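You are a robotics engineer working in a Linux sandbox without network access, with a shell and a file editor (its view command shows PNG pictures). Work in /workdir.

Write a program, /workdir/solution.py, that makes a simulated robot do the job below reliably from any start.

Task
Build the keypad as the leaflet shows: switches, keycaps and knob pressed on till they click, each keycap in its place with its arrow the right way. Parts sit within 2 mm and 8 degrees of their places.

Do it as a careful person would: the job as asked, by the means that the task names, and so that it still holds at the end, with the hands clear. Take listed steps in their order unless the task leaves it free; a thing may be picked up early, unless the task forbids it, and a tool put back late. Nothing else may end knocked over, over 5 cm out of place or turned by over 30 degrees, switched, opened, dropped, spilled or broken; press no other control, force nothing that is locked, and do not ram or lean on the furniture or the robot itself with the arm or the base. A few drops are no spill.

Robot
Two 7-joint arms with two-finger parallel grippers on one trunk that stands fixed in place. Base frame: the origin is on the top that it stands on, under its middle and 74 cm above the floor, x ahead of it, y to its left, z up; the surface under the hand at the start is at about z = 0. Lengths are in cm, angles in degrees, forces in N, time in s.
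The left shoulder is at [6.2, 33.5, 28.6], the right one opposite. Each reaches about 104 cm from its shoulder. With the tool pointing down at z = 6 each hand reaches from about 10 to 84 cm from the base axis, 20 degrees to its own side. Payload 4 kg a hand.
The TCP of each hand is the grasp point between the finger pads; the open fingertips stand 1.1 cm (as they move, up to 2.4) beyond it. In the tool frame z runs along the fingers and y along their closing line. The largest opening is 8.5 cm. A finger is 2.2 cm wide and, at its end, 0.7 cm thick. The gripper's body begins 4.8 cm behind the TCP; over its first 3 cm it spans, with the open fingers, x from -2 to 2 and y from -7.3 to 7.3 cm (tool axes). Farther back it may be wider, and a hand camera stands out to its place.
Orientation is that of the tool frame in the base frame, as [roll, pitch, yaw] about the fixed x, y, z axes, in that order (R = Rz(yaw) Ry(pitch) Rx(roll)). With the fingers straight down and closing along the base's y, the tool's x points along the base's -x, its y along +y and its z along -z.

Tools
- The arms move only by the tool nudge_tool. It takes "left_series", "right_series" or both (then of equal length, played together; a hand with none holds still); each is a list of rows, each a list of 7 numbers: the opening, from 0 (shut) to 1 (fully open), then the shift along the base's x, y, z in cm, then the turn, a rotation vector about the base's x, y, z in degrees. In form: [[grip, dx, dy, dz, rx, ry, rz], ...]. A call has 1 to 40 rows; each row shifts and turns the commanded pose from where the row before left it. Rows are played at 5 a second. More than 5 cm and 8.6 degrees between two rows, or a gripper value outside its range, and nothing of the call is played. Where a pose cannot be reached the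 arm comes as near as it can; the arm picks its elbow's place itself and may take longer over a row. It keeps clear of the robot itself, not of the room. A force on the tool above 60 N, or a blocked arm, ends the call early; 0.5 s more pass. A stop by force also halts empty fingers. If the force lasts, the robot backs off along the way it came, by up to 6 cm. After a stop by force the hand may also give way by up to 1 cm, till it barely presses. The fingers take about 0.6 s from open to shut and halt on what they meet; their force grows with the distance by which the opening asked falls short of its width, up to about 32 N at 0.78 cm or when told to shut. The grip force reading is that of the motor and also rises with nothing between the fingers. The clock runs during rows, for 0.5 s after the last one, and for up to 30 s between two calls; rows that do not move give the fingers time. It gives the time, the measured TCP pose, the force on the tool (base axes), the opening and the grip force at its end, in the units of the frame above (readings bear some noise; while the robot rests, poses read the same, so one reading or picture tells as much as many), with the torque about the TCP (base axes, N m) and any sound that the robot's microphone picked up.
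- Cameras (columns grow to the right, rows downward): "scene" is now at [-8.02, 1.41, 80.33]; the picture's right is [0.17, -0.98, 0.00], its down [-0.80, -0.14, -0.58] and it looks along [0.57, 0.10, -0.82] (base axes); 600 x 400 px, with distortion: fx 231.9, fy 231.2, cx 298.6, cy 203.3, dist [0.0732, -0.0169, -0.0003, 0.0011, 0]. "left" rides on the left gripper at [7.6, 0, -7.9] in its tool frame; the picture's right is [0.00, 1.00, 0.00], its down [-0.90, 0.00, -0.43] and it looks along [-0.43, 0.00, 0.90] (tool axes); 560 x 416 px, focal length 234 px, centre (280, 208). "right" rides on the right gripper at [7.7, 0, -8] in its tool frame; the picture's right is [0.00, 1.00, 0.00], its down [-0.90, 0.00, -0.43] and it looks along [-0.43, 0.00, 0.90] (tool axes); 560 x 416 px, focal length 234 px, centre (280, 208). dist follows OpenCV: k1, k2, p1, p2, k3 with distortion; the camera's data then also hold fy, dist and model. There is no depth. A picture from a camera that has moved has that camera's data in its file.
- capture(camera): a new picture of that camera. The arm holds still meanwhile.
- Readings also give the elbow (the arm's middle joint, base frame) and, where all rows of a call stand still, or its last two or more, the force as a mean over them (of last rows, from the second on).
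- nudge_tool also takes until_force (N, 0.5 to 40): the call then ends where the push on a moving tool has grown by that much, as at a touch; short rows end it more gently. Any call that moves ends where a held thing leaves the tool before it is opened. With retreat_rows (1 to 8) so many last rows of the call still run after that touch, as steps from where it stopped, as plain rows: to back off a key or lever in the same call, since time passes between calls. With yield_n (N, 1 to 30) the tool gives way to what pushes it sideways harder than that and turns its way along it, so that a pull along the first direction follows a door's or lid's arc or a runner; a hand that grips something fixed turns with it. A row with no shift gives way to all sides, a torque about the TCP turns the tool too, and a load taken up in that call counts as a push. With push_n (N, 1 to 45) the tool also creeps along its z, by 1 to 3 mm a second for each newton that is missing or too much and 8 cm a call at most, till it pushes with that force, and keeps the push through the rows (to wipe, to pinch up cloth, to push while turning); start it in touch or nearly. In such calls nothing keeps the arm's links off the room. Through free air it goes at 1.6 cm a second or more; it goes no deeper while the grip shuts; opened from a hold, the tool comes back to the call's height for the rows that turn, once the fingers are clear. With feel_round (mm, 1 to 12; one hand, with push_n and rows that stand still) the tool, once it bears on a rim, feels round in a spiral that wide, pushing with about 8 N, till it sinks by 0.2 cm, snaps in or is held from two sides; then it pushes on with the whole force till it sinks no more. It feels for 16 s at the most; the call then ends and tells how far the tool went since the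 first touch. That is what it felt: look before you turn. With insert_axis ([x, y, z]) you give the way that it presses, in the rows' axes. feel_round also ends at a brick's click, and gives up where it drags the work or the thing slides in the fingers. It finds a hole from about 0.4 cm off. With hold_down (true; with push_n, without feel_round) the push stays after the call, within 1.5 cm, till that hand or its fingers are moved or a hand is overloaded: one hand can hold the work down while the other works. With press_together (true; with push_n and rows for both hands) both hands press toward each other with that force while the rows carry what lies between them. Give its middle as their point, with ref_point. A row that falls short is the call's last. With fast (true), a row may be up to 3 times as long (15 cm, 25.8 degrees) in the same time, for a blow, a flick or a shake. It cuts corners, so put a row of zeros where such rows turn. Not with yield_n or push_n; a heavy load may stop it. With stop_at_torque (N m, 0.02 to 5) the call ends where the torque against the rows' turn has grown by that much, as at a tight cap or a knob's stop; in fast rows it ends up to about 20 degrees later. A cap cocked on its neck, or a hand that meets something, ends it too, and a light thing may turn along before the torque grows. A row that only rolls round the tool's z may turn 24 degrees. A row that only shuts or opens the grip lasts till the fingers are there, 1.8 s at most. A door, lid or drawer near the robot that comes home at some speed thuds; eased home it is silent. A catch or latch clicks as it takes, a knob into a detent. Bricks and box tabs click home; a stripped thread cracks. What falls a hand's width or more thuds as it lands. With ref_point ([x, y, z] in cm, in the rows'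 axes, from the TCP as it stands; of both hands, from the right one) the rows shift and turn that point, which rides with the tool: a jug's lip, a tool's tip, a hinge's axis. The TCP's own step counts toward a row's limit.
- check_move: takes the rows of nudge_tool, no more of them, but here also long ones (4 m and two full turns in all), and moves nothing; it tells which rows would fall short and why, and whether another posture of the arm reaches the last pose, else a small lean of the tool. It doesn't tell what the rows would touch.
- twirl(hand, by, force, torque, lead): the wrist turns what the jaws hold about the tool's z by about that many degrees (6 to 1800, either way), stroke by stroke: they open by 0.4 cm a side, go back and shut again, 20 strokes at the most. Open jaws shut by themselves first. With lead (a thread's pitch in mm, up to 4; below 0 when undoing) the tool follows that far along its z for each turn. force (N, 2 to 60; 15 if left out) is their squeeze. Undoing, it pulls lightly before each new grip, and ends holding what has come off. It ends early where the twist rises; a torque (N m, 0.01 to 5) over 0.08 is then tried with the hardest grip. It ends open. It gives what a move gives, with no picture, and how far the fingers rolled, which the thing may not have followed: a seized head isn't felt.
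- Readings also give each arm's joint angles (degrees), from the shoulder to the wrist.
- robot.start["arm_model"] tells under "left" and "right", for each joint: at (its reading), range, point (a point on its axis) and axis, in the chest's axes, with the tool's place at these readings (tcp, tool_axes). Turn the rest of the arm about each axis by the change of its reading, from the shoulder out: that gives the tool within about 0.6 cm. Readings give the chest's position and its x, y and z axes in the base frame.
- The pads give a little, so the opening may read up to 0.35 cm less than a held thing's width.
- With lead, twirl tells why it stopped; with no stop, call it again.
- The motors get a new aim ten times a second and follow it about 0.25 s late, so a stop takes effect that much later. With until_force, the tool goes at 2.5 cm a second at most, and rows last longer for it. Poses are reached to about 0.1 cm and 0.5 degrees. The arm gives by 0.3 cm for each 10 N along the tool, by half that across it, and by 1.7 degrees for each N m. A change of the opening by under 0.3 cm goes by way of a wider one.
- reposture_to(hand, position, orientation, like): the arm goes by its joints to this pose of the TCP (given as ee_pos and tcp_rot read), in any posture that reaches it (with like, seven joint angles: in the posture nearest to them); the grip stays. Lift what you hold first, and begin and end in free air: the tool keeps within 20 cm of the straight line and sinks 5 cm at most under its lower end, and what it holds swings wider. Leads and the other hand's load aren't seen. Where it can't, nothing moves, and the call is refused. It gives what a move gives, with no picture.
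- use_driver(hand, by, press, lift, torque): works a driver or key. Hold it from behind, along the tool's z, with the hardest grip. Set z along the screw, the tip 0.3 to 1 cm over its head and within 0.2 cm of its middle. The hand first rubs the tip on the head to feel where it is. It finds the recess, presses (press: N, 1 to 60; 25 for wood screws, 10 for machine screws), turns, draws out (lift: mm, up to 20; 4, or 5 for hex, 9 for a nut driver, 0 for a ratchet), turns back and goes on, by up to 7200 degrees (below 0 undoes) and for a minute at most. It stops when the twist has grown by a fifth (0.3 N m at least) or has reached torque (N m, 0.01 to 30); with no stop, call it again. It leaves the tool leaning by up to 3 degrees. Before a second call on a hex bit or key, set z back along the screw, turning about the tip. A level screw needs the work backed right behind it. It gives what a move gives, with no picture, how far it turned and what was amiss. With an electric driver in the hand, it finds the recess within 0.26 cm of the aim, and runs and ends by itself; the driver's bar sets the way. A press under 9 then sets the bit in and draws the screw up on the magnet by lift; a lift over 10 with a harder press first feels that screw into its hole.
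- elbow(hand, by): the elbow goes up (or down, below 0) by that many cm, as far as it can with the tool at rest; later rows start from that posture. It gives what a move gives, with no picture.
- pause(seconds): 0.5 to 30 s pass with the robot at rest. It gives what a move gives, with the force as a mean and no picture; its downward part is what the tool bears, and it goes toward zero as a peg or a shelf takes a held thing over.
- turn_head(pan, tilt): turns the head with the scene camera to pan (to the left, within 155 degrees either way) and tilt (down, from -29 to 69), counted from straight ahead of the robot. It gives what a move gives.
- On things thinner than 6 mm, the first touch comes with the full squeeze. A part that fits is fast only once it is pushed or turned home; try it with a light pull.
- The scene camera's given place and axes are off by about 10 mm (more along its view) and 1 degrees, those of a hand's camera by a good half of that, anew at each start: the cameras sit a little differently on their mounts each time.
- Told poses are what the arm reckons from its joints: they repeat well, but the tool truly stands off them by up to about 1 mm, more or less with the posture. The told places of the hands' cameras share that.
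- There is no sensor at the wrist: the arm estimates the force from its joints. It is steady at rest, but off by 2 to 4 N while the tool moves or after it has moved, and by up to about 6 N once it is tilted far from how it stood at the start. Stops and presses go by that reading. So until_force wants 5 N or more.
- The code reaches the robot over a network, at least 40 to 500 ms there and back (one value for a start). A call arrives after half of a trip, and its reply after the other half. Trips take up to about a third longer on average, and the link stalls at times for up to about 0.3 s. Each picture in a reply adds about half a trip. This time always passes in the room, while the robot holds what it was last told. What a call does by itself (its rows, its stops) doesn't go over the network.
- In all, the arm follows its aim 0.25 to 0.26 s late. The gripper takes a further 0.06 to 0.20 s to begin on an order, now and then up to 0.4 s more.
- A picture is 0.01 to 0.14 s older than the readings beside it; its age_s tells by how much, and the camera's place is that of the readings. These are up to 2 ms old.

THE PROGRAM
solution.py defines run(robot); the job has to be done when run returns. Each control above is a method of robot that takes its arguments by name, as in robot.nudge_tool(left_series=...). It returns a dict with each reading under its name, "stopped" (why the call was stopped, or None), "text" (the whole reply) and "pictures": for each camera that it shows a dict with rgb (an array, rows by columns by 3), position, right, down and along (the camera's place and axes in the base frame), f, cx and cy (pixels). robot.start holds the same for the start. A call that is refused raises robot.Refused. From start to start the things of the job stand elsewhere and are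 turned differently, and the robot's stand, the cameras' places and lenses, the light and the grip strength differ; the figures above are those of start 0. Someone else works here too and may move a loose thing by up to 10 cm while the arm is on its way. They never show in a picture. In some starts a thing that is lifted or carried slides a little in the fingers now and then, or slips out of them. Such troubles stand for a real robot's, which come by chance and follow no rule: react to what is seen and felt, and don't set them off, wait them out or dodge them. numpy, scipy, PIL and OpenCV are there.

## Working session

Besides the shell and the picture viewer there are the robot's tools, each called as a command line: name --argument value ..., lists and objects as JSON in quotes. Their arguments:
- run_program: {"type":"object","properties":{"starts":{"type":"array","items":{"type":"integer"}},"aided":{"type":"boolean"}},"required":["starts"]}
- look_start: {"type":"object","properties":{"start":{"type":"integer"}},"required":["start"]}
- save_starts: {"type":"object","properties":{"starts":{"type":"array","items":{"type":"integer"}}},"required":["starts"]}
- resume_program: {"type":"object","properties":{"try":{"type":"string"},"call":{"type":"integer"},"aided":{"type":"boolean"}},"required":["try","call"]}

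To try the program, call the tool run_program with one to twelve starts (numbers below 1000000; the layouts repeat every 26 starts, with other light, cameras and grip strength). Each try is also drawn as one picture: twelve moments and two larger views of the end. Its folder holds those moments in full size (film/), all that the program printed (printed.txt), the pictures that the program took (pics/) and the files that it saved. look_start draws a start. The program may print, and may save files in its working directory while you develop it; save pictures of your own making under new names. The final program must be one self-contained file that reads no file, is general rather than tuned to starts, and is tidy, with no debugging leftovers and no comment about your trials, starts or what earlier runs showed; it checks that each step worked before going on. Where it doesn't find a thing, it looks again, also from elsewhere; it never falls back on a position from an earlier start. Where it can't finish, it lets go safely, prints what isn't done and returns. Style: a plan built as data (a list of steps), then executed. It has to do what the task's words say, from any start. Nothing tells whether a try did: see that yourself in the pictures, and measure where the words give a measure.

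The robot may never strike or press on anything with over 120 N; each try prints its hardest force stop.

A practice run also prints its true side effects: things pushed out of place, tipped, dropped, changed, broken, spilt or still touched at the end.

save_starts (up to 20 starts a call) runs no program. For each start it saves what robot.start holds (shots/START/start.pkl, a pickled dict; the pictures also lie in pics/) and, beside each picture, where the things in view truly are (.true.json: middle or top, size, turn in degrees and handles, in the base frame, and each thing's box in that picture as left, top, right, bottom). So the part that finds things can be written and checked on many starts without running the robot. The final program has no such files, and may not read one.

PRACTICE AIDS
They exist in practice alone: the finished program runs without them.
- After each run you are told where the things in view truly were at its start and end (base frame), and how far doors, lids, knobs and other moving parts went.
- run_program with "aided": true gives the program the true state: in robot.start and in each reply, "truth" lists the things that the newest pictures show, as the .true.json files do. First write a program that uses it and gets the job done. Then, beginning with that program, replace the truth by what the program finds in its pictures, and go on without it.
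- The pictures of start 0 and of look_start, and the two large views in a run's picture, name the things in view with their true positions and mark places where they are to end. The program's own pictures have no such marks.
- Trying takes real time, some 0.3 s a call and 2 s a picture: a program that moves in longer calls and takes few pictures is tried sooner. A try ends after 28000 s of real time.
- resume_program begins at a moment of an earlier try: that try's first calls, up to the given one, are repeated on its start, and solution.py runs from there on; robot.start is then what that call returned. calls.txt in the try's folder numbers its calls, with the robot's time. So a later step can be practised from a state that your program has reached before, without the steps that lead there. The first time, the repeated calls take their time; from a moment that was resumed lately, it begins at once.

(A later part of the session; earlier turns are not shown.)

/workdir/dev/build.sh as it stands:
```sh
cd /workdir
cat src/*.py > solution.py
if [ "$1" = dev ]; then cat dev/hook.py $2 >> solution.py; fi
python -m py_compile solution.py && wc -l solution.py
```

run_program --starts '[107,111,114,116,117,118,119,120,121,122,123,124]' --aided true

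```text
start 107: the program ran to its end; ended at 1841 s after 985 calls; force stops 0; side effects: none; picture: runs/023_start107/film.png
truly, at the start (base frame, cm): keypad case middle [54.2, -20.6, 1.9], turned 125.0 degrees; key switch middle [19.1, -7.5, 1.0], turned 71.0 degrees; blue keycap middle [77.8, -4.6, 0.6], turned -123.0 degrees; key switch middle [25.0, -14.3, 1.8], turned 0.0 degrees; green keycap middle [69.6, -23.9, 0.6], turned -160.0 degrees; key switch middle [44.4, -3.1, 1.0], turned -87.0 degrees; orange keycap middle [89.2, -12.9, 0.6], turned 152.0 degrees; key switch middle [12.2, -3.7, 1.0], turned 71.0 degrees; purple keycap middle [89.4, -8.1, 0.6], turned 68.0 degrees; key switch middle [27.2, 11.0, 1.0], turned 33.0 degrees; teal keycap middle [75.8, -25.8, 0.6], turned -57.0 degrees; key switch middle [37.2, -9.4, 1.0], turned -145.0 degrees; red keycap middle [60.8, -5.9, 0.6], turned -133.0 degrees; copper knob middle [69.2, -17.0, 0.9], turned -122.0 degrees; leaflet middle [54.9, 14.2, 13.3], turned -4.0 degrees
truly, at the end (base frame, cm): keypad case middle [54.2, -20.6, 1.9], turned 125.0 degrees; blue keycap middle [59.2, -27.7, 3.2], turned 125.0 degrees; green keycap middle [57.8, -25.6, 3.2], turned 125.0 degrees; orange keycap middle [56.3, -23.6, 3.2], turned 126.0 degrees; purple keycap middle [54.9, -21.6, 3.2], turned 125.0 degrees; teal keycap middle [53.4, -19.5, 3.2], turned 126.0 degrees; red keycap middle [52.0, -17.5, 3.2], turned 126.0 degrees; copper knob middle [49.6, -14.1, 3.4], turned -76.0 degrees
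switch into hole 1: LET GO at [ 56. -26.   9.]
switch into hole 5: LET GO at [ 40. -16.  17.]
blue keycap onto switch 1: LET GO at [ 63. -24.   9.]
teal keycap onto switch 5: LET GO at [ 66. -23.   9.]
red keycap onto switch 6: LET GO at [ 57. -12.   9.]
knob onto the shaft: LET GO at [ 61. -14.   9.]
t 1841 real 2366 pics 166

start 111: the program ran to its end; ended at 2375 s after 1134 calls; force stops 0; side effects: none; picture: runs/023_start111/film.png
truly, at the start (base frame, cm): keypad case middle [43.4, -13.9, 1.9], turned 102.0 degrees; key switch middle [44.5, -47.0, 1.0], turned 10.0 degrees; blue keycap middle [31.6, 23.6, 0.6], turned -60.0 degrees; key switch middle [44.3, -35.0, 1.8], turned 90.0 degrees; green keycap middle [31.0, 3.3, 0.6], turned 8.0 degrees; key switch middle [44.3, -30.8, 1.8], turned 90.0 degrees; orange keycap middle [24.0, 28.0, 0.6], turned -98.0 degrees; key switch middle [29.4, -44.3, 1.0], turned -139.0 degrees; purple keycap middle [29.2, 28.0, 0.6], turned -51.0 degrees; key switch middle [24.4, -29.3, 1.0], turned 101.0 degrees; teal keycap middle [36.0, 26.8, 0.6], turned 21.0 degrees; key switch middle [34.1, -28.8, 1.0], turned -101.0 degrees; red keycap middle [48.4, 23.7, 0.6], turned 71.0 degrees; copper knob middle [49.1, 4.7, 0.9], turned 79.0 degrees; leaflet middle [17.7, 1.3, 13.3], turned 89.0 degrees
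truly, at the end (base frame, cm): keypad case middle [43.5, -13.9, 1.9], turned 102.0 degrees; blue keycap middle [45.3, -22.4, 3.2], turned 103.0 degrees; green keycap middle [44.7, -19.9, 3.2], turned 103.0 degrees; orange keycap middle [26.5, 32.6, 0.6], turned -13.0 degrees; key switch middle [44.2, -17.5, 2.4], turned 12.0 degrees; purple keycap middle [43.7, -15.1, 3.2], turned 102.0 degrees; teal keycap middle [43.2, -12.6, 3.2], turned 102.0 degrees; red keycap middle [42.7, -10.2, 3.2], turned 102.0 degrees; copper knob middle [41.8, -6.1, 3.4], turned 1.0 degrees
switch into hole 1: LET GO at [ 45. -29.  10.]
switch into hole 2: LET GO at [ 39. -25.  10.]
switch into hole 4: LET GO at [ 48. -20.  11.]
switch into hole 6: LET GO at [ 34. -20.  10.]
blue keycap onto switch 1: LET GO at [ 44. -16.   9.]
orange keycap onto switch 3: LET GO at [ 44. -17.  18.]
orange keycap onto switch 3: stopped (right hand): the held thing left the tool; the commanded pose is now the measured one
orange keycap onto switch 3: stopped in row 2 (right hand): the force on the tool changed by as much as was asked; the commanded pose now lies on the row's line, as far along as the tool got
orange keycap onto switch 3: stopped in row 2 (right hand): the force on the tool changed by as much as was asked; the commanded pose now lies on the row's line, as far along as the tool got
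orange keycap onto switch 3: stopped in row 2 (right hand): the force on the tool changed by as much as was asked; the commanded pose now lies on the row's line, as far along as the tool got
FAILED orange keycap onto switch 3
red keycap onto switch 6: LET GO at [45. -0.  9.]
knob onto the shaft: LET GO at [46. -1.  9.]
t 2375 real 3117 pics 183

start 114: the program ran to its end; ended at 2317 s after 1018 calls; force stops 0; side effects: none; picture: runs/023_start114/film.png
truly, at the start (base frame, cm): keypad case middle [39.8, 1.7, 1.9], turned 146.0 degrees; key switch middle [71.2, -15.4, 1.0], turned -45.0 degrees; blue keycap middle [9.3, 10.9, 0.6], turned 34.0 degrees; key switch middle [58.3, -8.0, 1.0], turned 26.0 degrees; green keycap middle [38.6, 16.8, 0.6], turned -38.0 degrees; key switch middle [50.2, -17.7, 1.0], turned 115.0 degrees; orange keycap middle [12.5, 13.6, 0.6], turned -104.0 degrees; key switch middle [60.0, -34.3, 1.0], turned 162.0 degrees; purple keycap middle [26.0, 16.3, 0.6], turned -81.0 degrees; key switch middle [52.0, -34.5, 1.0], turned 40.0 degrees; teal keycap middle [22.7, 19.8, 0.6], turned -61.0 degrees; key switch middle [54.7, -23.3, 1.0], turned 18.0 degrees; red keycap middle [20.3, 9.0, 0.6], turned 19.0 degrees; copper knob middle [29.9, -0.6, 0.9], turned -27.0 degrees; leaflet middle [26.5, -22.7, 13.3], turned 148.0 degrees
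truly, at the end (base frame, cm): keypad case middle [39.8, 1.7, 1.9], turned 146.0 degrees; blue keycap middle [47.0, -3.1, 3.2], turned 146.0 degrees; green keycap middle [44.9, -1.7, 3.2], turned 147.0 degrees; orange keycap middle [42.9, -0.3, 3.2], turned 144.0 degrees; purple keycap middle [40.8, 1.1, 3.2], turned 145.0 degrees; teal keycap middle [38.7, 2.5, 3.2], turned 144.0 degrees; red keycap middle [36.6, 3.9, 3.2], turned 145.0 degrees; copper knob middle [33.2, 6.2, 3.4], turned -97.0 degrees
switch into hole 3: the fingers did not close on the switch
switch into hole 5: LET GO at [43.  1.  9.]
switch into hole 6: stopped (left hand): the held thing left the tool; the commanded pose is now the measured one
switch into hole 6: the switch has slid in the fingers
switch into hole 6: stopped (right hand): the held thing left the tool; the commanded pose is now the measured one
blue keycap onto switch 1: LET GO at [31.  4.  9.]
teal keycap onto switch 5: LET GO at [27. 16. 10.]
red keycap onto switch 6: LET GO at [26.  8. 10.]
knob onto the shaft: LET GO at [33.  5.  9.]
t 2316 real 2785 pics 172

start 116: the program ran to its end; ended at 2482 s after 1082 calls; force stops 0; side effects: none; picture: runs/023_start116/film.png
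truly, at the start (base frame, cm): keypad case middle [52.8, -3.4, 1.9], turned 166.0 degrees; key switch middle [76.3, -15.6, 1.0], turned -93.0 degrees; blue keycap middle [9.5, 8.5, 0.6], turned -5.0 degrees; key switch middle [63.1, -21.7, 1.8], turned 135.0 degrees; green keycap middle [17.2, 12.3, 0.6], turned 155.0 degrees; key switch middle [66.3, -10.1, 1.0], turned 31.0 degrees; orange keycap middle [4.3, 18.1, 0.6], turned 101.0 degrees; key switch middle [61.7, -38.8, 1.0], turned -154.0 degrees; purple keycap middle [24.3, 28.0, 0.6], turned 20.0 degrees; key switch middle [58.3, -27.1, 1.0], turned 76.0 degrees; teal keycap middle [32.1, 21.5, 0.6], turned 95.0 degrees; key switch middle [57.2, -21.7, 1.8], turned 135.0 degrees; red keycap middle [28.1, 5.8, 0.6], turned -55.0 degrees; copper knob middle [31.3, 9.2, 0.9], turned 25.0 degrees; leaflet middle [29.7, -25.7, 13.3], turned 119.0 degrees
truly, at the end (base frame, cm): keypad case middle [52.8, -3.3, 1.9], turned 166.0 degrees; blue keycap middle [61.2, -5.5, 3.2], turned 166.0 degrees; green keycap middle [58.8, -4.9, 3.2], turned 165.0 degrees; orange keycap middle [56.4, -4.3, 3.2], turned 166.0 degrees; purple keycap middle [53.9, -3.6, 3.2], turned 166.0 degrees; key switch middle [54.5, -19.3, 0.9], turned -125.0 degrees; teal keycap middle [51.5, -3.0, 3.2], turned 165.0 degrees; red keycap middle [28.1, 5.8, 0.6], turned -55.0 degrees; copper knob middle [45.1, -1.4, 3.4], turned 171.0 degrees
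switch into hole 1: LET GO at [ 63. -16.  10.]
switch into hole 4: LET GO at [ 56. -18.  10.]
switch into hole 5: LET GO at [ 70. -13.  10.]
switch into hole 6: no switch was found
switch into hole 6: no clear way for the arm
switch into hole 6: no clear way for the arm
switch into hole 6: no clear way for the arm
switch into hole 6: no clear way for the arm
FAILED switch into hole 6
blue keycap onto switch 1: LET GO at [44. -1.  9.]
green keycap onto switch 2: LET GO at [37.  5.  9.]
orange keycap onto switch 3: LET GO at [51. -1. 10.]
knob onto the shaft: LET GO at [43.  1.  9.]
t 2482 real 3057 pics 197

start 117: the program ran to its end; ended at 2636 s after 1408 calls; force stops 0; side effects: none; picture: runs/023_start117/film.png
truly, at the start (base frame, cm): keypad case middle [51.5, -27.7, 1.9], turned -44.0 degrees; key switch middle [7.8, -23.6, 1.0], turned -45.0 degrees; blue keycap middle [76.8, 1.3, 0.6], turned -83.0 degrees; key switch middle [30.7, -10.5, 1.0], turned 142.0 degrees; green keycap middle [58.1, -2.5, 0.6], turned -37.0 degrees; key switch middle [21.3, -23.2, 1.0], turned 83.0 degrees; orange keycap middle [91.3, 1.6, 0.6], turned -77.0 degrees; key switch middle [10.8, -10.1, 1.8], turned 0.0 degrees; purple keycap middle [72.6, -13.5, 0.6], turned 178.0 degrees; key switch middle [15.0, -10.1, 1.8], turned 0.0 degrees; teal keycap middle [76.3, -6.3, 0.6], turned -12.0 degrees; key switch middle [21.1, -6.7, 0.8], turned -110.0 degrees; red keycap middle [64.5, -6.0, 0.6], turned 146.0 degrees; copper knob middle [58.5, -10.8, 0.9], turned -9.0 degrees; leaflet middle [44.6, 16.0, 13.3], turned -15.0 degrees
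truly, at the end (base frame, cm): keypad case middle [51.5, -27.7, 1.9], turned -44.0 degrees; blue keycap middle [65.9, 8.7, 0.6], turned 141.0 degrees; green keycap middle [47.0, -23.4, 3.2], turned -45.0 degrees; orange keycap middle [48.8, -25.2, 3.2], turned -44.0 degrees; purple keycap middle [50.6, -26.9, 3.2], turned -43.0 degrees; key switch middle [45.2, -21.7, 2.4], turned -44.0 degrees; teal keycap middle [52.4, -28.6, 3.2], turned -44.0 degrees; red keycap middle [54.2, -30.3, 3.2], turned -43.0 degrees; copper knob middle [57.2, -33.2, 3.4], turned -153.0 degrees
switch into hole 4: LET GO at [ 14. -24.  10.]
switch into hole 6: LET GO at [ 41. -14.   8.]
blue keycap onto switch 1: LET GO at [ 59. -14.  11.]
blue keycap onto switch 1: stopped (right hand): the held thing left the tool; the commanded pose is now the measured one
blue keycap onto switch 1: no hand gets at the blue keycap
blue keycap onto switch 1: no hand gets at the blue keycap
blue keycap onto switch 1: no hand gets at the blue keycap
FAILED blue keycap onto switch 1
green keycap onto switch 2: LET GO at [ 52. -14.   9.]
orange keycap onto switch 3: LET GO at [81. -4. 10.]
purple keycap onto switch 4: LET GO at [ 68. -17.  10.]
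purple keycap onto switch 4: the purple keycap has slid in the fingers
teal keycap onto switch 5: LET GO at [ 72. -11.  10.]
red keycap onto switch 6: LET GO at [ 57. -26.   9.]
knob onto the shaft: LET GO at [ 58. -29.   9.]
t 2636 real 2963 pics 240

start 118: the program ran to its end; ended at 2235 s after 1119 calls; force stops 0; side effects: none; picture: runs/023_start118/film.png
truly, at the start (base frame, cm): keypad case middle [55.1, -15.0, 1.9], turned 101.0 degrees; key switch middle [24.4, -24.1, 1.0], turned 129.0 degrees; blue keycap middle [72.8, -11.6, 0.6], turned 26.0 degrees; key switch middle [25.0, -14.3, 1.8], turned 0.0 degrees; green keycap middle [75.7, -30.0, 0.6], turned -24.0 degrees; key switch middle [41.8, -18.9, 1.0], turned 62.0 degrees; orange keycap middle [86.1, -2.7, 0.6], turned 89.0 degrees; key switch middle [20.8, -10.1, 1.8], turned 0.0 degrees; purple keycap middle [91.1, -18.4, 0.6], turned 36.0 degrees; key switch middle [25.0, -10.1, 1.8], turned 0.0 degrees; teal keycap middle [82.5, -24.1, 0.6], turned 20.0 degrees; key switch middle [47.3, -5.4, 1.0], turned -67.0 degrees; red keycap middle [77.6, -25.1, 0.6], turned -154.0 degrees; copper knob middle [68.7, -23.8, 0.9], turned -64.0 degrees; leaflet middle [55.0, 15.7, 13.3], turned 15.0 degrees
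truly, at the end (base frame, cm): keypad case middle [55.1, -15.0, 1.9], turned 101.0 degrees; blue keycap middle [56.7, -23.5, 3.2], turned 103.0 degrees; green keycap middle [56.2, -21.1, 3.2], turned 101.0 degrees; orange keycap middle [55.8, -18.6, 3.2], turned 103.0 degrees; purple keycap middle [55.3, -16.2, 3.2], turned 101.0 degrees; teal keycap middle [54.8, -13.7, 3.2], turned 101.0 degrees; red keycap middle [54.4, -11.2, 3.2], turned 101.0 degrees; copper knob middle [53.6, -7.2, 3.4], turned -2.0 degrees
switch into hole 1: LET GO at [ 33. -12.  11.]
switch into hole 2: LET GO at [ 36. -14.  10.]
switch into hole 3: LET GO at [ 52. -18.   9.]
switch into hole 4: LET GO at [ 43. -17.   7.]
switch into hole 5: the fingers did not close on the switch
green keycap onto switch 2: LET GO at [ 59. -22.   9.]
red keycap onto switch 6: LET GO at [ 61. -14.   9.]
knob onto the shaft: LET GO at [ 60. -14.   9.]
t 2235 real 2933 pics 185

start 119: the program ran to its end; ended at 2148 s after 1150 calls; force stops 0; side effects: none; picture: runs/023_start119/film.png
truly, at the start (base frame, cm): keypad case middle [20.0, 12.7, 1.9], turned -165.0 degrees; key switch middle [35.0, 45.8, 1.0], turned 119.0 degrees; blue keycap middle [25.0, -31.8, 0.6], turned 27.0 degrees; key switch middle [20.7, 30.0, 1.8], turned -90.0 degrees; green keycap middle [17.8, -11.2, 0.6], turned -107.0 degrees; key switch middle [20.7, 25.8, 1.8], turned -90.0 degrees; orange keycap middle [19.0, -23.7, 0.6], turned -58.0 degrees; key switch middle [31.4, 34.8, 1.0], turned 99.0 degrees; purple keycap middle [27.4, -27.1, 0.6], turned -2.0 degrees; key switch middle [24.9, 30.0, 1.8], turned -90.0 degrees; teal keycap middle [25.6, -18.9, 0.6], turned 6.0 degrees; key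 switch middle [30.5, 22.2, 1.0], turned 46.0 degrees; red keycap middle [32.9, -10.6, 0.6], turned 70.0 degrees; copper knob middle [23.9, -11.1, 0.9], turned -122.0 degrees; leaflet middle [51.8, -0.8, 13.3], turned -105.0 degrees; lid middle [25.5, 71.0, 22.0], turned 180.0 degrees
truly, at the end (base frame, cm): keypad case middle [20.0, 12.7, 1.9], turned -165.0 degrees; blue keycap middle [28.4, 14.9, 3.2], turned -166.0 degrees; green keycap middle [26.0, 14.3, 3.2], turned -166.0 degrees; orange keycap middle [23.6, 13.6, 3.2], turned -165.0 degrees; key switch middle [16.3, 11.7, 2.4], turned 15.0 degrees; purple keycap middle [21.2, 13.0, 3.2], turned -166.0 degrees; key switch middle [28.4, 14.9, 2.4], turned 14.0 degrees; teal keycap middle [18.8, 12.4, 3.2], turned -164.0 degrees; key switch middle [18.8, 12.4, 2.4], turned -166.0 degrees; red keycap middle [16.3, 11.7, 3.2], turned -165.0 degrees; copper knob middle [12.4, 10.7, 3.4], turned 58.0 degrees
switch into hole 3: LET GO at [23. 20. 10.]
switch into hole 4: LET GO at [26. 23.  9.]
switch into hole 6: LET GO at [18. 15.  9.]
teal keycap onto switch 5: LET GO at [22. -4.  9.]
teal keycap onto switch 5: stopped (right hand): the held thing left the tool; the commanded pose is now the measured one
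red keycap onto switch 6: LET GO at [24.  1.  9.]
knob onto the shaft: LET GO at [22. -6. 10.]
knob onto the shaft: stopped (right hand): the held thing left the tool; the commanded pose is now the measured one
t 2148 real 2714 pics 179

start 120: the program ran to its end; ended at 1979 s after 1065 calls; force stops 0; side effects: none; picture: runs/023_start120/film.png
truly, at the start (base frame, cm): keypad case middle [50.1, 3.2, 1.9], turned -46.0 degrees; key switch middle [69.0, -19.3, 1.0], turned 46.0 degrees; blue keycap middle [14.8, 17.4, 0.6], turned 27.0 degrees; key switch middle [59.2, -11.4, 1.0], turned -163.0 degrees; green keycap middle [32.9, 5.5, 0.6], turned -37.0 degrees; key switch middle [65.0, -8.8, 1.0], turned 110.0 degrees; orange keycap middle [17.5, 33.0, 0.6], turned -158.0 degrees; key switch middle [48.5, -33.5, 1.0], turned 63.0 degrees; purple keycap middle [21.5, 26.5, 0.6], turned -40.0 degrees; key switch middle [54.3, -32.5, 1.0], turned 21.0 degrees; teal keycap middle [27.5, 16.9, 0.6], turned 45.0 degrees; key switch middle [55.5, -23.8, 0.8], turned 96.0 degrees; red keycap middle [36.9, 13.3, 0.6], turned 151.0 degrees; copper knob middle [24.4, 8.6, 0.9], turned 55.0 degrees; leaflet middle [25.4, -15.4, 13.3], turned 143.0 degrees
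truly, at the end (base frame, cm): keypad case middle [50.1, 3.2, 1.9], turned -47.0 degrees; blue keycap middle [44.1, 9.5, 3.2], turned -46.0 degrees; green keycap middle [45.9, 7.7, 3.2], turned -44.0 degrees; orange keycap middle [47.6, 5.9, 3.2], turned -46.0 degrees; purple keycap middle [49.3, 4.1, 3.2], turned -47.0 degrees; teal keycap middle [51.0, 2.3, 3.2], turned -47.0 degrees; red keycap middle [52.7, 0.4, 3.2], turned -47.0 degrees; copper knob middle [55.6, -2.5, 3.4], turned -87.0 degrees
switch into hole 4: LET GO at [ 52. -15.   8.]
switch into hole 6: LET GO at [ 66. -14.  10.]
blue keycap onto switch 1: LET GO at [31. 13. 10.]
orange keycap onto switch 3: LET GO at [44. 11.  9.]
purple keycap onto switch 4: LET GO at [32. 19.  9.]
teal keycap onto switch 5: LET GO at [46.  6.  9.]
knob onto the shaft: LET GO at [42.  3.  9.]
t 1979 real 2498 pics 181

start 121: the program ran to its end; ended at 1721 s after 992 calls; force stops 0; side effects: none; picture: runs/023_start121/film.png
truly, at the start (base frame, cm): keypad case middle [50.3, 6.2, 1.9], turned 34.0 degrees; key switch middle [75.3, -15.4, 1.0], turned -35.0 degrees; blue keycap middle [13.6, 16.7, 0.6], turned 65.0 degrees; key switch middle [56.5, -6.0, 1.0], turned -6.0 degrees; green keycap middle [32.9, 23.8, 0.6], turned 75.0 degrees; key switch middle [42.9, -13.6, 1.0], turned -109.0 degrees; orange keycap middle [5.2, 16.6, 0.6], turned -43.0 degrees; key switch middle [63.1, -27.6, 1.8], turned 135.0 degrees; purple keycap middle [25.4, 16.7, 0.6], turned -21.0 degrees; key switch middle [48.9, -34.5, 1.0], turned -109.0 degrees; teal keycap middle [21.2, 4.0, 0.6], turned 60.0 degrees; key switch middle [52.3, -17.5, 1.0], turned -170.0 degrees; red keycap middle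 [26.0, 0.4, 0.6], turned -25.0 degrees; copper knob middle [39.9, 12.9, 0.9], turned -176.0 degrees; leaflet middle [23.8, -23.1, 13.3], turned 139.0 degrees
truly, at the end (base frame, cm): keypad case middle [50.3, 6.3, 1.9], turned 34.0 degrees; blue keycap middle [43.1, 1.4, 3.2], turned 34.0 degrees; green keycap middle [45.2, 2.8, 3.2], turned 34.0 degrees; orange keycap middle [47.3, 4.2, 3.2], turned 33.0 degrees; purple keycap middle [49.3, 5.6, 3.2], turned 34.0 degrees; teal keycap middle [51.4, 7.0, 3.2], turned 37.0 degrees; red keycap middle [53.5, 8.4, 3.2], turned 33.0 degrees; copper knob middle [56.9, 10.7, 3.4], turned -75.0 degrees
switch into hole 3: LET GO at [48.  0.  9.]
switch into hole 5: LET GO at [ 51. -12.  10.]
blue keycap onto switch 1: LET GO at [22. 13.  9.]
orange keycap onto switch 3: LET GO at [26. 10.  9.]
knob onto the shaft: LET GO at [46. 14.  9.]
t 1721 real 2210 pics 162

start 122: the program ran to its end; ended at 1685 s after 872 calls; force stops 0; side effects: none; picture: runs/023_start122/film.png
truly, at the start (base frame, cm): keypad case middle [52.9, 0.6, 1.9], turned -69.0 degrees; key switch middle [68.3, -22.4, 1.0], turned 68.0 degrees; blue keycap middle [36.7, 13.7, 0.6], turned -143.0 degrees; key switch middle [59.4, -29.2, 1.0], turned 156.0 degrees; green keycap middle [53.8, 23.5, 0.6], turned 152.0 degrees; key switch middle [65.0, -16.3, 1.0], turned -93.0 degrees; orange keycap middle [33.9, 28.7, 0.6], turned -90.0 degrees; key switch middle [33.0, -32.8, 1.0], turned -94.0 degrees; purple keycap middle [55.2, 33.9, 0.6], turned 154.0 degrees; key switch middle [45.1, -30.0, 1.8], turned 90.0 degrees; teal keycap middle [58.2, 29.0, 0.6], turned -12.0 degrees; key switch middle [45.1, -25.8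, 1.8], turned 90.0 degrees; red keycap middle [46.9, 20.0, 0.6], turned 106.0 degrees; copper knob middle [35.4, 6.4, 0.9], turned 61.0 degrees; leaflet middle [18.5, -0.7, 13.3], turned 92.0 degrees; lid middle [44.5, -71.0, 22.0], turned 0.0 degrees
truly, at the end (base frame, cm): keypad case middle [61.1, -1.8, 1.9], turned -92.0 degrees; blue keycap middle [61.4, 6.9, 3.2], turned -92.0 degrees; green keycap middle [61.3, 4.4, 3.2], turned -92.0 degrees; orange keycap middle [61.2, 1.9, 3.2], turned -96.0 degrees; purple keycap middle [61.1, -0.6, 3.2], turned -91.0 degrees; teal keycap middle [61.0, -3.1, 3.2], turned -92.0 degrees; red keycap middle [61.0, -5.6, 3.2], turned -93.0 degrees; copper knob middle [60.8, -9.7, 3.4], turned 93.0 degrees
calibrate the left camera: the views of the case do not agree
switch into hole 1: LET GO at [61.  4.  9.]
switch into hole 2: LET GO at [ 49. -21.  11.]
green keycap onto switch 2: LET GO at [60. 12.  9.]
purple keycap onto switch 4: LET GO at [60. 12.  9.]
knob onto the shaft: LET GO at [51. -3.  9.]
t 1684 real 2395 pics 148

start 123: the program ran to its end; ended at 2265 s after 1048 calls; force stops 0; side effects: none; picture: runs/023_start123/film.png
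truly, at the start (base frame, cm): keypad case middle [44.8, 7.3, 1.9], turned -135.0 degrees; blue keycap middle [11.0, 14.0, 0.6], turned 74.0 degrees; key switch middle [63.1, -21.7, 1.8], turned 135.0 degrees; green keycap middle [25.7, 11.6, 0.6], turned -127.0 degrees; key switch middle [59.6, -10.7, 1.0], turned 49.0 degrees; orange keycap middle [10.4, 23.2, 0.6], turned 113.0 degrees; key switch middle [59.1, -38.7, 1.0], turned -38.0 degrees; purple keycap middle [14.3, 34.3, 0.6], turned 4.0 degrees; key switch middle [60.2, -24.7, 1.8], turned 135.0 degrees; teal keycap middle [29.3, 20.4, 0.6], turned -67.0 degrees; key switch middle [54.1, -25.1, 1.0], turned 89.0 degrees; red keycap middle [23.7, 5.1, 0.6], turned -145.0 degrees; copper knob middle [32.6, 12.8, 0.9], turned -167.0 degrees; leaflet middle [25.9, -16.2, 13.3], turned 133.0 degrees
truly, at the end (base frame, cm): keypad case middle [40.7, 10.4, 1.9], turned -145.0 degrees; key switch middle [37.6, 8.2, 2.4], turned -54.0 degrees; blue keycap middle [47.8, 15.4, 3.2], turned -145.0 degrees; green keycap middle [45.8, 14.0, 3.2], turned -145.0 degrees; key switch middle [41.7, 11.1, 2.4], turned -55.0 degrees; orange keycap middle [43.7, 12.5, 3.2], turned -146.0 degrees; purple keycap middle [41.7, 11.1, 3.2], turned -145.0 degrees; teal keycap middle [39.6, 9.7, 3.2], turned -145.0 degrees; key switch middle [39.6, 9.7, 2.4], turned 125.0 degrees; red keycap middle [37.6, 8.2, 3.2], turned -143.0 degrees; copper knob middle [34.2, 5.9, 3.4], turned 108.0 degrees
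calibrate the left camera: the views of the case do not agree
switch into hole 2: LET GO at [51.  6.  9.]
switch into hole 3: LET GO at [ 58. -33.  10.]
switch into hole 3: stopped (right hand): the held thing left the tool; the commanded pose is now the measured one
switch into hole 4: LET GO at [ 52. -17.  10.]
switch into hole 4: stopped (right hand): the held thing left the tool; the commanded pose is now the measured one
switch into hole 6: LET GO at [48.  4.  9.]
blue keycap onto switch 1: stopped (right hand): the held thing left the tool; the commanded pose is now the measured one
green keycap onto switch 2: LET GO at [31. 13. 10.]
orange keycap onto switch 3: LET GO at [28. 17. 10.]
teal keycap onto switch 5: LET GO at [34. 16.  9.]
knob onto the shaft: LET GO at [34.  7.  9.]
t 2265 real 2731 pics 182

start 124: the program ran to its end; ended at 2221 s after 1161 calls; force stops 0; side effects: none; picture: runs/023_start124/film.png
truly, at the start (base frame, cm): keypad case middle [57.6, 14.6, 1.9], turned -112.0 degrees; key switch middle [76.5, 31.0, 1.0], turned -45.0 degrees; blue keycap middle [37.2, 10.9, 0.6], turned 32.0 degrees; green keycap middle [26.1, 13.7, 0.6], turned 136.0 degrees; key switch middle [61.4, 29.4, 1.0], turned 129.0 degrees; orange keycap middle [20.2, 23.2, 0.6], turned -168.0 degrees; key switch middle [89.2, 10.1, 1.8], turned -180.0 degrees; purple keycap middle [14.9, 16.9, 0.6], turned 163.0 degrees; key switch middle [85.0, 10.1, 1.8], turned -180.0 degrees; teal keycap middle [36.2, 15.6, 0.6], turned 15.0 degrees; key switch middle [70.4, -2.4, 1.0], turned -134.0 degrees; red keycap middle [29.2, 21.7, 0.6], turned 121.0 degrees; copper knob middle [41.1, 24.4, 0.9], turned 15.0 degrees; leaflet middle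 [42.6, -11.9, 13.3], turned 177.0 degrees
truly, at the end (base frame, cm): keypad case middle [57.5, 14.6, 1.9], turned -112.0 degrees; blue keycap middle [60.8, 22.6, 3.2], turned -113.0 degrees; green keycap middle [59.9, 20.3, 3.2], turned -113.0 degrees; orange keycap middle [58.9, 18.0, 3.2], turned -109.0 degrees; purple keycap middle [58.0, 15.7, 3.2], turned -112.0 degrees; teal keycap middle [57.0, 13.4, 3.2], turned -112.0 degrees; red keycap middle [56.1, 11.1, 3.2], turned -110.0 degrees; copper knob middle [54.5, 7.3, 3.4], turned 137.0 degrees
switch into hole 1: LET GO at [72. 16.  9.]
switch into hole 2: LET GO at [58. 24. 10.]
switch into hole 4: LET GO at [68.  3. 10.]
switch into hole 5: LET GO at [31.  6.  7.]
blue keycap onto switch 1: LET GO at [43. 13. 10.]
orange keycap onto switch 3: LET GO at [28. 20.  9.]
red keycap onto switch 6: LET GO at [37. 19.  9.]
knob onto the shaft: LET GO at [51. 14.  9.]
t 2221 real 2783 pics 188
```

```bash
cd /workdir && sh dev/build.sh && cp -r src dev/src_v5; awk '/MOUNT orange/{p=1} /FAILED/{p=0} p' runs/023_start111/log.txt | cut -c1-190 | grep -v "stopped"; echo; awk '/MOUNT blue/{p=1} /FAILED/{p=0} p' runs/023_start117/log.txt | cut -c1-190 | grep -v stopped | head -60
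```

```text
1691 solution.py
[1402 c642] MOUNT orange keycap -3.6500000000000004 cpu 327
[1416 c649]  inspect v109 [49.01  5.49  1.  ] ['knob [49.11  4.72  0.9 ] y0 t0 s1.00 true-est [-0.01 -0.02  0.  ] yaw 79.0 tilt 0']
[1444 c660]  inspect v111 [24.81 27.5   1.  ] ['orange [24.   27.99  0.6 ] y-98 t0 s1.00 true-est [-0.    0.01  0.  ] yaw -98.0 tilt 0']
[1460 c667]   pinpoint v112 pick [0.03 0.02 0.01] orange [24.03 27.97  0.6 ] y-98 t0 s0.97 true-est [-0.03  0.03  0.  ] yaw -98.0 tilt 0
[1469 c674]   picked right work 0 tilt 0 0 op 1.96 [-0.03 -0.    2.09]
[1482 c680]   ! mount LET GO at [ 44. -17.  18.]
[1482 c680] RECOVER False
[1484 c682] MOUNT orange keycap -3.6500000000000004 cpu 336
[1494 c688]  inspect v115 [ 44.44 -17.38   1.  ] []
[1533 c694]  inspect v117 [ 50.3  -14.19   0.6 ] ['orange [ 50.35 -14.19   0.6 ] y-148 t180 s0.93 true-est [ 0.05 -0.01 -0.  ] yaw 122.0 tilt 180']
[1549 c699]   pinpoint v118 pick [-0.01  0.03  0.05] orange [ 50.33 -14.13   0.6 ] y-148 t180 s0.88 true-est [ 0.07 -0.07 -0.  ] yaw 122.0 tilt 180
[1558 c706]   picked right work 14 tilt 30 150 op 2.05 [-0.01  0.    2.62]
[1572 c712]   feel [ -2.99 -10.91   1.32] y107.8 t92.1 F[-2.4, 3.2, 0.8]
[1575 c716]   felt None [ -2.96 -10.93   0.96] y107.7 t91.9 F[-2.1, 2.7, 4.1] []
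[1575 c716]   let go [ -2.96 -10.93   0.96] y107.7 t91.9 F[-2.1, 2.7, 4.1]
[1596 c727]  inspect v121 [ 55.03 -15.04   0.94] ['orange [ 54.93 -14.81   0.96] y121 t94 s0.98 true-est [-0.03  0.01  0.04] yaw 121.0 tilt 95']
[1611 c734]   pinpoint v122 pick [0.04 0.01 0.02] orange [ 54.89 -14.81   0.96] y121 t94 s0.90 true-est [0.01 0.01 0.04] yaw 121.0 tilt 95
[1620 c741]   picked right work 7 tilt 34 60 op 2.0 [-0.54  0.    2.46]
[1636 c745]   feel [  5.39 -12.94   0.26] y-12.1 t0.2 F[0.6, 0.3, 1.4]
[1638 c748]   felt None [  5.38 -13.05   0.04] y-12.0 t0.2 F[-0.9, 0.0, 4.0] []
[1638 c748]   let go [  5.38 -13.05   0.04] y-12.0 t0.2 F[-0.9, 0.0, 4.0]
[1655 c759]  inspect v125 [55.06 -5.92  0.64] ['orange [55.06 -6.01  0.6 ] y90 t0 s0.98 true-est [ 0.04  0.01 -0.  ] yaw 90.0 tilt 0']
[1666 c764]   pinpoint v126 pick [0.01 0.02 0.01] orange [55.07 -6.03  0.6 ] y90 t0 s0.95 true-est [ 0.03  0.03 -0.  ] yaw 90.0 tilt 0
[1675 c771]   picked right work 0 tilt 0 0 op 1.96 [-0.03  0.    2.04]
[1676 c772] RECOVER False
[1678 c774] MOUNT orange keycap -3.6500000000000004 cpu 386
[1690 c780]  inspect v129 [54.42 -6.98  1.  ] []
[1709 c786]  inspect v131 [55.92  2.52  1.  ] ['orange [55.82  2.26  0.6 ] y-178 t180 s0.93 true-est [-0.02  0.04 -0.  ] yaw -179.0 tilt 180']
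[1722 c791]   pinpoint v132 pick [ 0.   -0.02 -0.01] orange [55.85  2.27  0.6 ] y-178 t180 s0.89 true-est [-0.05  0.03 -0.  ] yaw -179.0 tilt 180
[1731 c798]   picked right work 21 tilt 0 180 op 2.05 [ 0.03 -0.    1.96]
[1738 c802]   feel [  2.34 -12.34   1.46] y80.1 t179.8 F[0.1, 0.6, 1.9]
[1742 c806]   felt None [  2.35 -12.36   1.17] y80.1 t179.8 F[-0.3, -0.5, 3.2] []
[1742 c806]   let go [  2.35 -12.36   1.17] y80.1 t179.8 F[-0.3, -0.5, 3.2]
[1760 c815]  inspect v135 [55.02 -9.03  0.57] ['orange [54.4  -9.25  0.6 ] y-158 t180 s0.95 ']
[1779 c822]   pinpoint v136 pick [ 0.05 -0.08  0.05] orange [54.41 -9.14  0.6 ] y-158 t180 s0.90 
[1788 c829]   picked right work 14 tilt 60 120 op 2.05 [-0.55  0.    2.37]
[1802 c835] RECOVER True
[1815 c840] RECOVER True

[907 c490] MOUNT blue keycap -8.65 cpu 120
[929 c499]  inspect v79 [76.02  1.01  1.  ] ['blue k [76.81  1.31  0.6 ] y-83 t0 s0.98 true-est [-0.01 -0.01  0.  ] yaw -83.0 tilt 0']
[947 c506]   pinpoint v80 pick [-0.02  0.    0.  ] blue k [76.8   1.33  0.6 ] y-83 t0 s0.94 true-est [-0.   -0.03  0.  ] yaw -83.0 tilt 0
[955 c513]   picked right work 7 tilt 15 15 op 1.95 [0.04 0.   2.27]
[965 c517]   ! mount LET GO at [ 59. -14.  11.]
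[965 c517] RECOVER False
[967 c519] MOUNT blue keycap -8.65 cpu 125
[977 c525]  inspect v83 [ 57.34 -15.97   1.  ] []
[992 c531]  inspect v85 [ 55.34 -24.97   1.  ] ['blue k [ 55.35 -25.09   0.6 ] y-135 t180 s0.92 true-est [-0.05 -0.01 -0.  ] yaw -45.0 tilt 180']
[1006 c536]   pinpoint v86 pick [-0.01 -0.01 -0.02] blue k [ 55.36 -25.07   0.6 ] y-136 t180 s0.80 true-est [-0.06 -0.03 -0.  ] yaw -45.0 tilt 180
[1014 c543]   picked right work 14 tilt 30 150 op 2.05 [-0.04  0.    2.6 ]
[1018 c544]   ! call reposture_to was refused: it found no way there; nothing moved
[1018 c544]   ! call reposture_to was refused: it found no way there; nothing moved
[1024 c546] RECOVER False
[1026 c548] MOUNT blue keycap -8.65 cpu 140
[1066 c566]  inspect v89 [72.13 27.44  1.  ] []
[1084 c572] look_round v90 [ 51.45 -27.66] 57 cpu 144
[1093 c578] overlook v91 [ 51.45 -27.66] 28 cpu 145
[1100 c582] look_round v92 [ 51.45 -27.66] 32 cpu 145
[1105 c585] look_round v93 [ 51.45 -27.66] 36 cpu 145
[1111 c589] look_round v94 [ 51.45 -27.66] 36 cpu 146
[1117 c594] look_round v95 [ 51.45 -27.66] 39 cpu 146
[1122 c597] look_round v96 [ 51.45 -27.66] 43 cpu 146
[1128 c601] look_round v97 [ 51.45 -27.66] 48 cpu 146
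[1134 c606] look_round v98 [ 51.45 -27.66] 50 cpu 147
[1138 c609] look_round v99 [ 51.45 -27.66] 45 cpu 147
[1159 c618] look_round v100 [ 51.45 -27.66] 42 cpu 152
[1166 c623] look_round v101 [ 51.45 -27.66] 44 cpu 152
[1174 c626] look_round v102 [ 51.45 -27.66] 45 cpu 152
[1179 c629] look_round v103 [ 51.45 -27.66] 43 cpu 152
[1179 c629] sweep v103 [ 51.45 -27.66] 43 cpu 152
[1200 c639]  inspect v105 [66.75  9.25  1.  ] ['blue k [65.79  8.8   0.6 ] y-129 t180 s0.95 true-est [ 0.11 -0.1  -0.  ] yaw 141.0 tilt 180']
[1200 c639]   ! pick no hand gets at the blue keycap
[1200 c639]   ! mount no hand gets at the blue keycap
[1200 c639] RECOVER False
[1206 c640] MOUNT blue keycap -8.65 cpu 158
[1222 c648]  inspect v107 [65.79  8.8   0.6 ] []
[1224 c651] look_round v108 [ 51.45 -27.66] 44 cpu 159
[1232 c656] overlook v109 [ 51.45 -27.66] 27 cpu 160
[1239 c660] look_round v110 [ 51.45 -27.66] 36 cpu 160
[1245 c663] look_round v111 [ 51.45 -27.66] 29 cpu 161
[1250 c667] look_round v112 [ 51.45 -27.66] 34 cpu 161
[1259 c672] look_round v113 [ 51.45 -27.66] 41 cpu 161
[1266 c676] look_round v114 [ 51.45 -27.66] 41 cpu 161
[1272 c680] look_round v115 [ 51.45 -27.66] 39 cpu 162
[1278 c685] look_round v116 [ 51.45 -27.66] 37 cpu 162
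[1285 c689] look_round v117 [ 51.45 -27.66] 41 cpu 162
[1306 c698] look_round v118 [ 51.45 -27.66] 44 cpu 166
[1315 c702] look_round v119 [ 51.45 -27.66] 44 cpu 166
[1321 c706] look_round v120 [ 51.45 -27.66] 47 cpu 166
[1332 c710] look_round v121 [ 51.45 -27.66] 45 cpu 166
[1332 c710] sweep v121 [ 51.45 -27.66] 45 cpu 166
[1345 c719]  inspect v123 [66.25  8.75  1.  ] ['blue k [65.78  8.79  0.6 ] y-41 t0 s0.89 true-est [ 0.12 -0.09  0.  ] yaw 141.0 tilt 180']
[1345 c719]   ! pick no hand gets at the blue keycap
[1345 c719]   ! mount no hand gets at the blue keycap
[1345 c719] RECOVER False
[1351 c720] MOUNT blue keycap -8.65 cpu 171
[1358 c726]  inspect v125 [65.78  8.79  0.6 ] []
[1360 c729] look_round v126 [ 51.45 -27.66] 45 cpu 172
[1368 c734] overlook v127 [ 51.45 -27.66] 27 cpu 173
```

```bash
cd /workdir && awk '/MOUNT switch -1.1/{p=1} /FAILED/{p=0} p' runs/023_start116/log.txt | cut -c1-170 | grep -v -E "stopped|look_round|feel|felt|let go|hold|case True" | head -90
```

```text
[552 c244] MOUNT switch -1.1500000000000004 cpu 104
[567 c251]  inspect v47 [ 58.31 -27.09   1.  ] ['switch [ 58.3 -27.1   1. ] y76 t0 s0.94 true-est [0. 0. 0.] yaw 76.0 tilt 0']
[589 c256]   pinpoint v48 pick [0.01 0.02 0.01] switch [ 58.3  -27.12   1.  ] y77 t0 s0.83 true-est [-0.    0.02  0.  ] yaw 76.0 tilt 0
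[598 c263]   picked right work 0 tilt 0 0 op 1.52 [0.86 0.   2.41]
[604 c266]   ! mount LET GO at [ 56. -18.  10.]
[604 c266] RECOVER False
[606 c268] MOUNT switch -1.1500000000000004 cpu 117
[616 c274]  inspect v51 [ 55.92 -14.53   1.  ] []
[644 c281]  inspect v53 [ 61.68 -38.47   1.  ] ['switch [ 61.73 -38.75   1.  ] y26 t0 s0.97 true-est [-0.03 -0.05  0.  ] yaw -154.0 tilt 0']
[662 c286]   pinpoint v54 pick [0.01 0.02 0.01] switch [ 61.74 -38.73   1.  ] y27 t0 s0.94 true-est [-0.04 -0.07  0.  ] yaw -154.0 tilt 0
[671 c293]   picked right work 0 tilt 0 0 op 1.52 [-0.02 -0.    2.4 ]
[701 c306] MOUNT switch 1.3499999999999996 cpu 138
[712 c313]  inspect v58 [ 75.92 -15.78   1.  ] ['switch [ 76.25 -15.6    1.  ] y-3 t0 s0.98 true-est [0.05 0.   0.  ] yaw -93.0 tilt 0']
[726 c318]   pinpoint v59 pick [-0.01  0.    0.  ] switch [ 76.25 -15.59   1.  ] y-3 t0 s0.95 true-est [ 0.05 -0.01  0.  ] yaw -93.0 tilt 0
[735 c325]   picked right work 0 tilt 15 15 op 1.52 [-0.84  0.    2.46]
[740 c327]   ! mount LET GO at [ 70. -13.  10.]
[740 c327] RECOVER False
[742 c329] MOUNT switch 1.3499999999999996 cpu 141
[753 c335]  inspect v62 [ 66.97 -11.13   1.  ] []
[771 c341]  inspect v64 [ 64.93 -17.82   0.77] ['switch [ 64.95 -17.86   0.77] y-44 t93 s0.96 true-est [0.05 0.06 0.03] yaw -134.0 tilt 92']
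[799 c346]   pinpoint v65 pick [ 0.01 -0.02 -0.04] switch [ 64.92 -17.83   0.77] y-43 t93 s0.92 true-est [0.08 0.03 0.03] yaw -134.0 tilt 92
[808 c353]   picked right work 7 tilt 33 60 op 1.55 [-0.19  0.    2.52]
[810 c354]   ! call reposture_to was refused: it found no way there; nothing moved
[844 c374]  inspect v68 [ 48.98 -11.97   0.93] ['switch [ 48.93 -11.91   1.  ] y31 t0 s0.95 true-est [-0.03  0.01  0.  ] yaw -149.0 tilt 0']
[856 c379]   pinpoint v69 pick [-0.01  0.02  0.01] switch [ 48.94 -11.93   1.  ] y32 t0 s0.93 true-est [-0.04  0.03  0.  ] yaw -149.0 tilt 0
[866 c386]   picked right work 0 tilt 0 0 op 1.52 [0.04 0.   2.39]
[883 c398] MOUNT switch 3.8499999999999996 cpu 179
[896 c406] overlook v73 [52.86 -3.39] 36 cpu 180
[913 c415]  inspect v75 [64.25 -6.    1.  ] []
[958 c423]  inspect v77 [24.25 27.5   1.  ] ['purple [24.37 28.08  0.6 ] y20 t0 s0.96 true-est [-0.07 -0.08  0.  ] yaw 20.0 tilt 0']
[974 c429]  inspect v79 [30.75 36.    1.  ] []
[994 c435]  inspect v81 [22.  33.5  1. ] []
[1012 c441]  inspect v83 [13.  30.5  1. ] []
[1029 c447]  inspect v85 [12.75 12.25  1.  ] []
[1062 c455]  inspect v87 [5.  4.5 1. ] []
[1089 c464]  inspect v89 [ 4.75 -3.5   1.  ] []
[1200 c519] sweep v100 [52.86 -3.39] 57 cpu 236
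[1217 c525]  inspect v102 [ 61.62 -23.17   1.  ] []
[1257 c531]  inspect v104 [ 54.62 -19.17   1.  ] []
[1294 c537]  inspect v106 [ 35.  -10.5   1. ] []
[1324 c548]  inspect v108 [-8.    5.75  1.  ] []
[1343 c556]  inspect v110 [ 3.5  13.25  1.  ] []
[1370 c567]  inspect v112 [11.25 30.    1.  ] []
[1393 c578]  inspect v114 [3.5 5.  1. ] []
[1435 c590]  inspect v116 [ 3.25 -7.75  1.  ] []
[1435 c590]   ! mount no switch was found
[1435 c590] RECOVER False
[1437 c592] MOUNT switch 3.8499999999999996 cpu 304
[1461 c601]  inspect v118 [-13.    12.25   1.  ] []
[1461 c601]   ! inspect no camera gets there
[1461 c601]   ! overlook no clear way for the arm
[1461 c601]   ! mount no clear way for the arm
[1461 c601] RECOVER False
[1492 c602] MOUNT switch 3.8499999999999996 cpu 345
[1492 c602]   ! overlook no clear way for the arm
[1492 c602]   ! mount no clear way for the arm
[1492 c602] RECOVER False
[1510 c603] MOUNT switch 3.8499999999999996 cpu 361
[1510 c603]   ! overlook no clear way for the arm
[1510 c603]   ! mount no clear way for the arm
[1510 c603] RECOVER False
[1527 c604] MOUNT switch 3.8499999999999996 cpu 377
[1527 c604]   ! overlook no clear way for the arm
[1527 c604]   ! mount no clear way for the arm
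```

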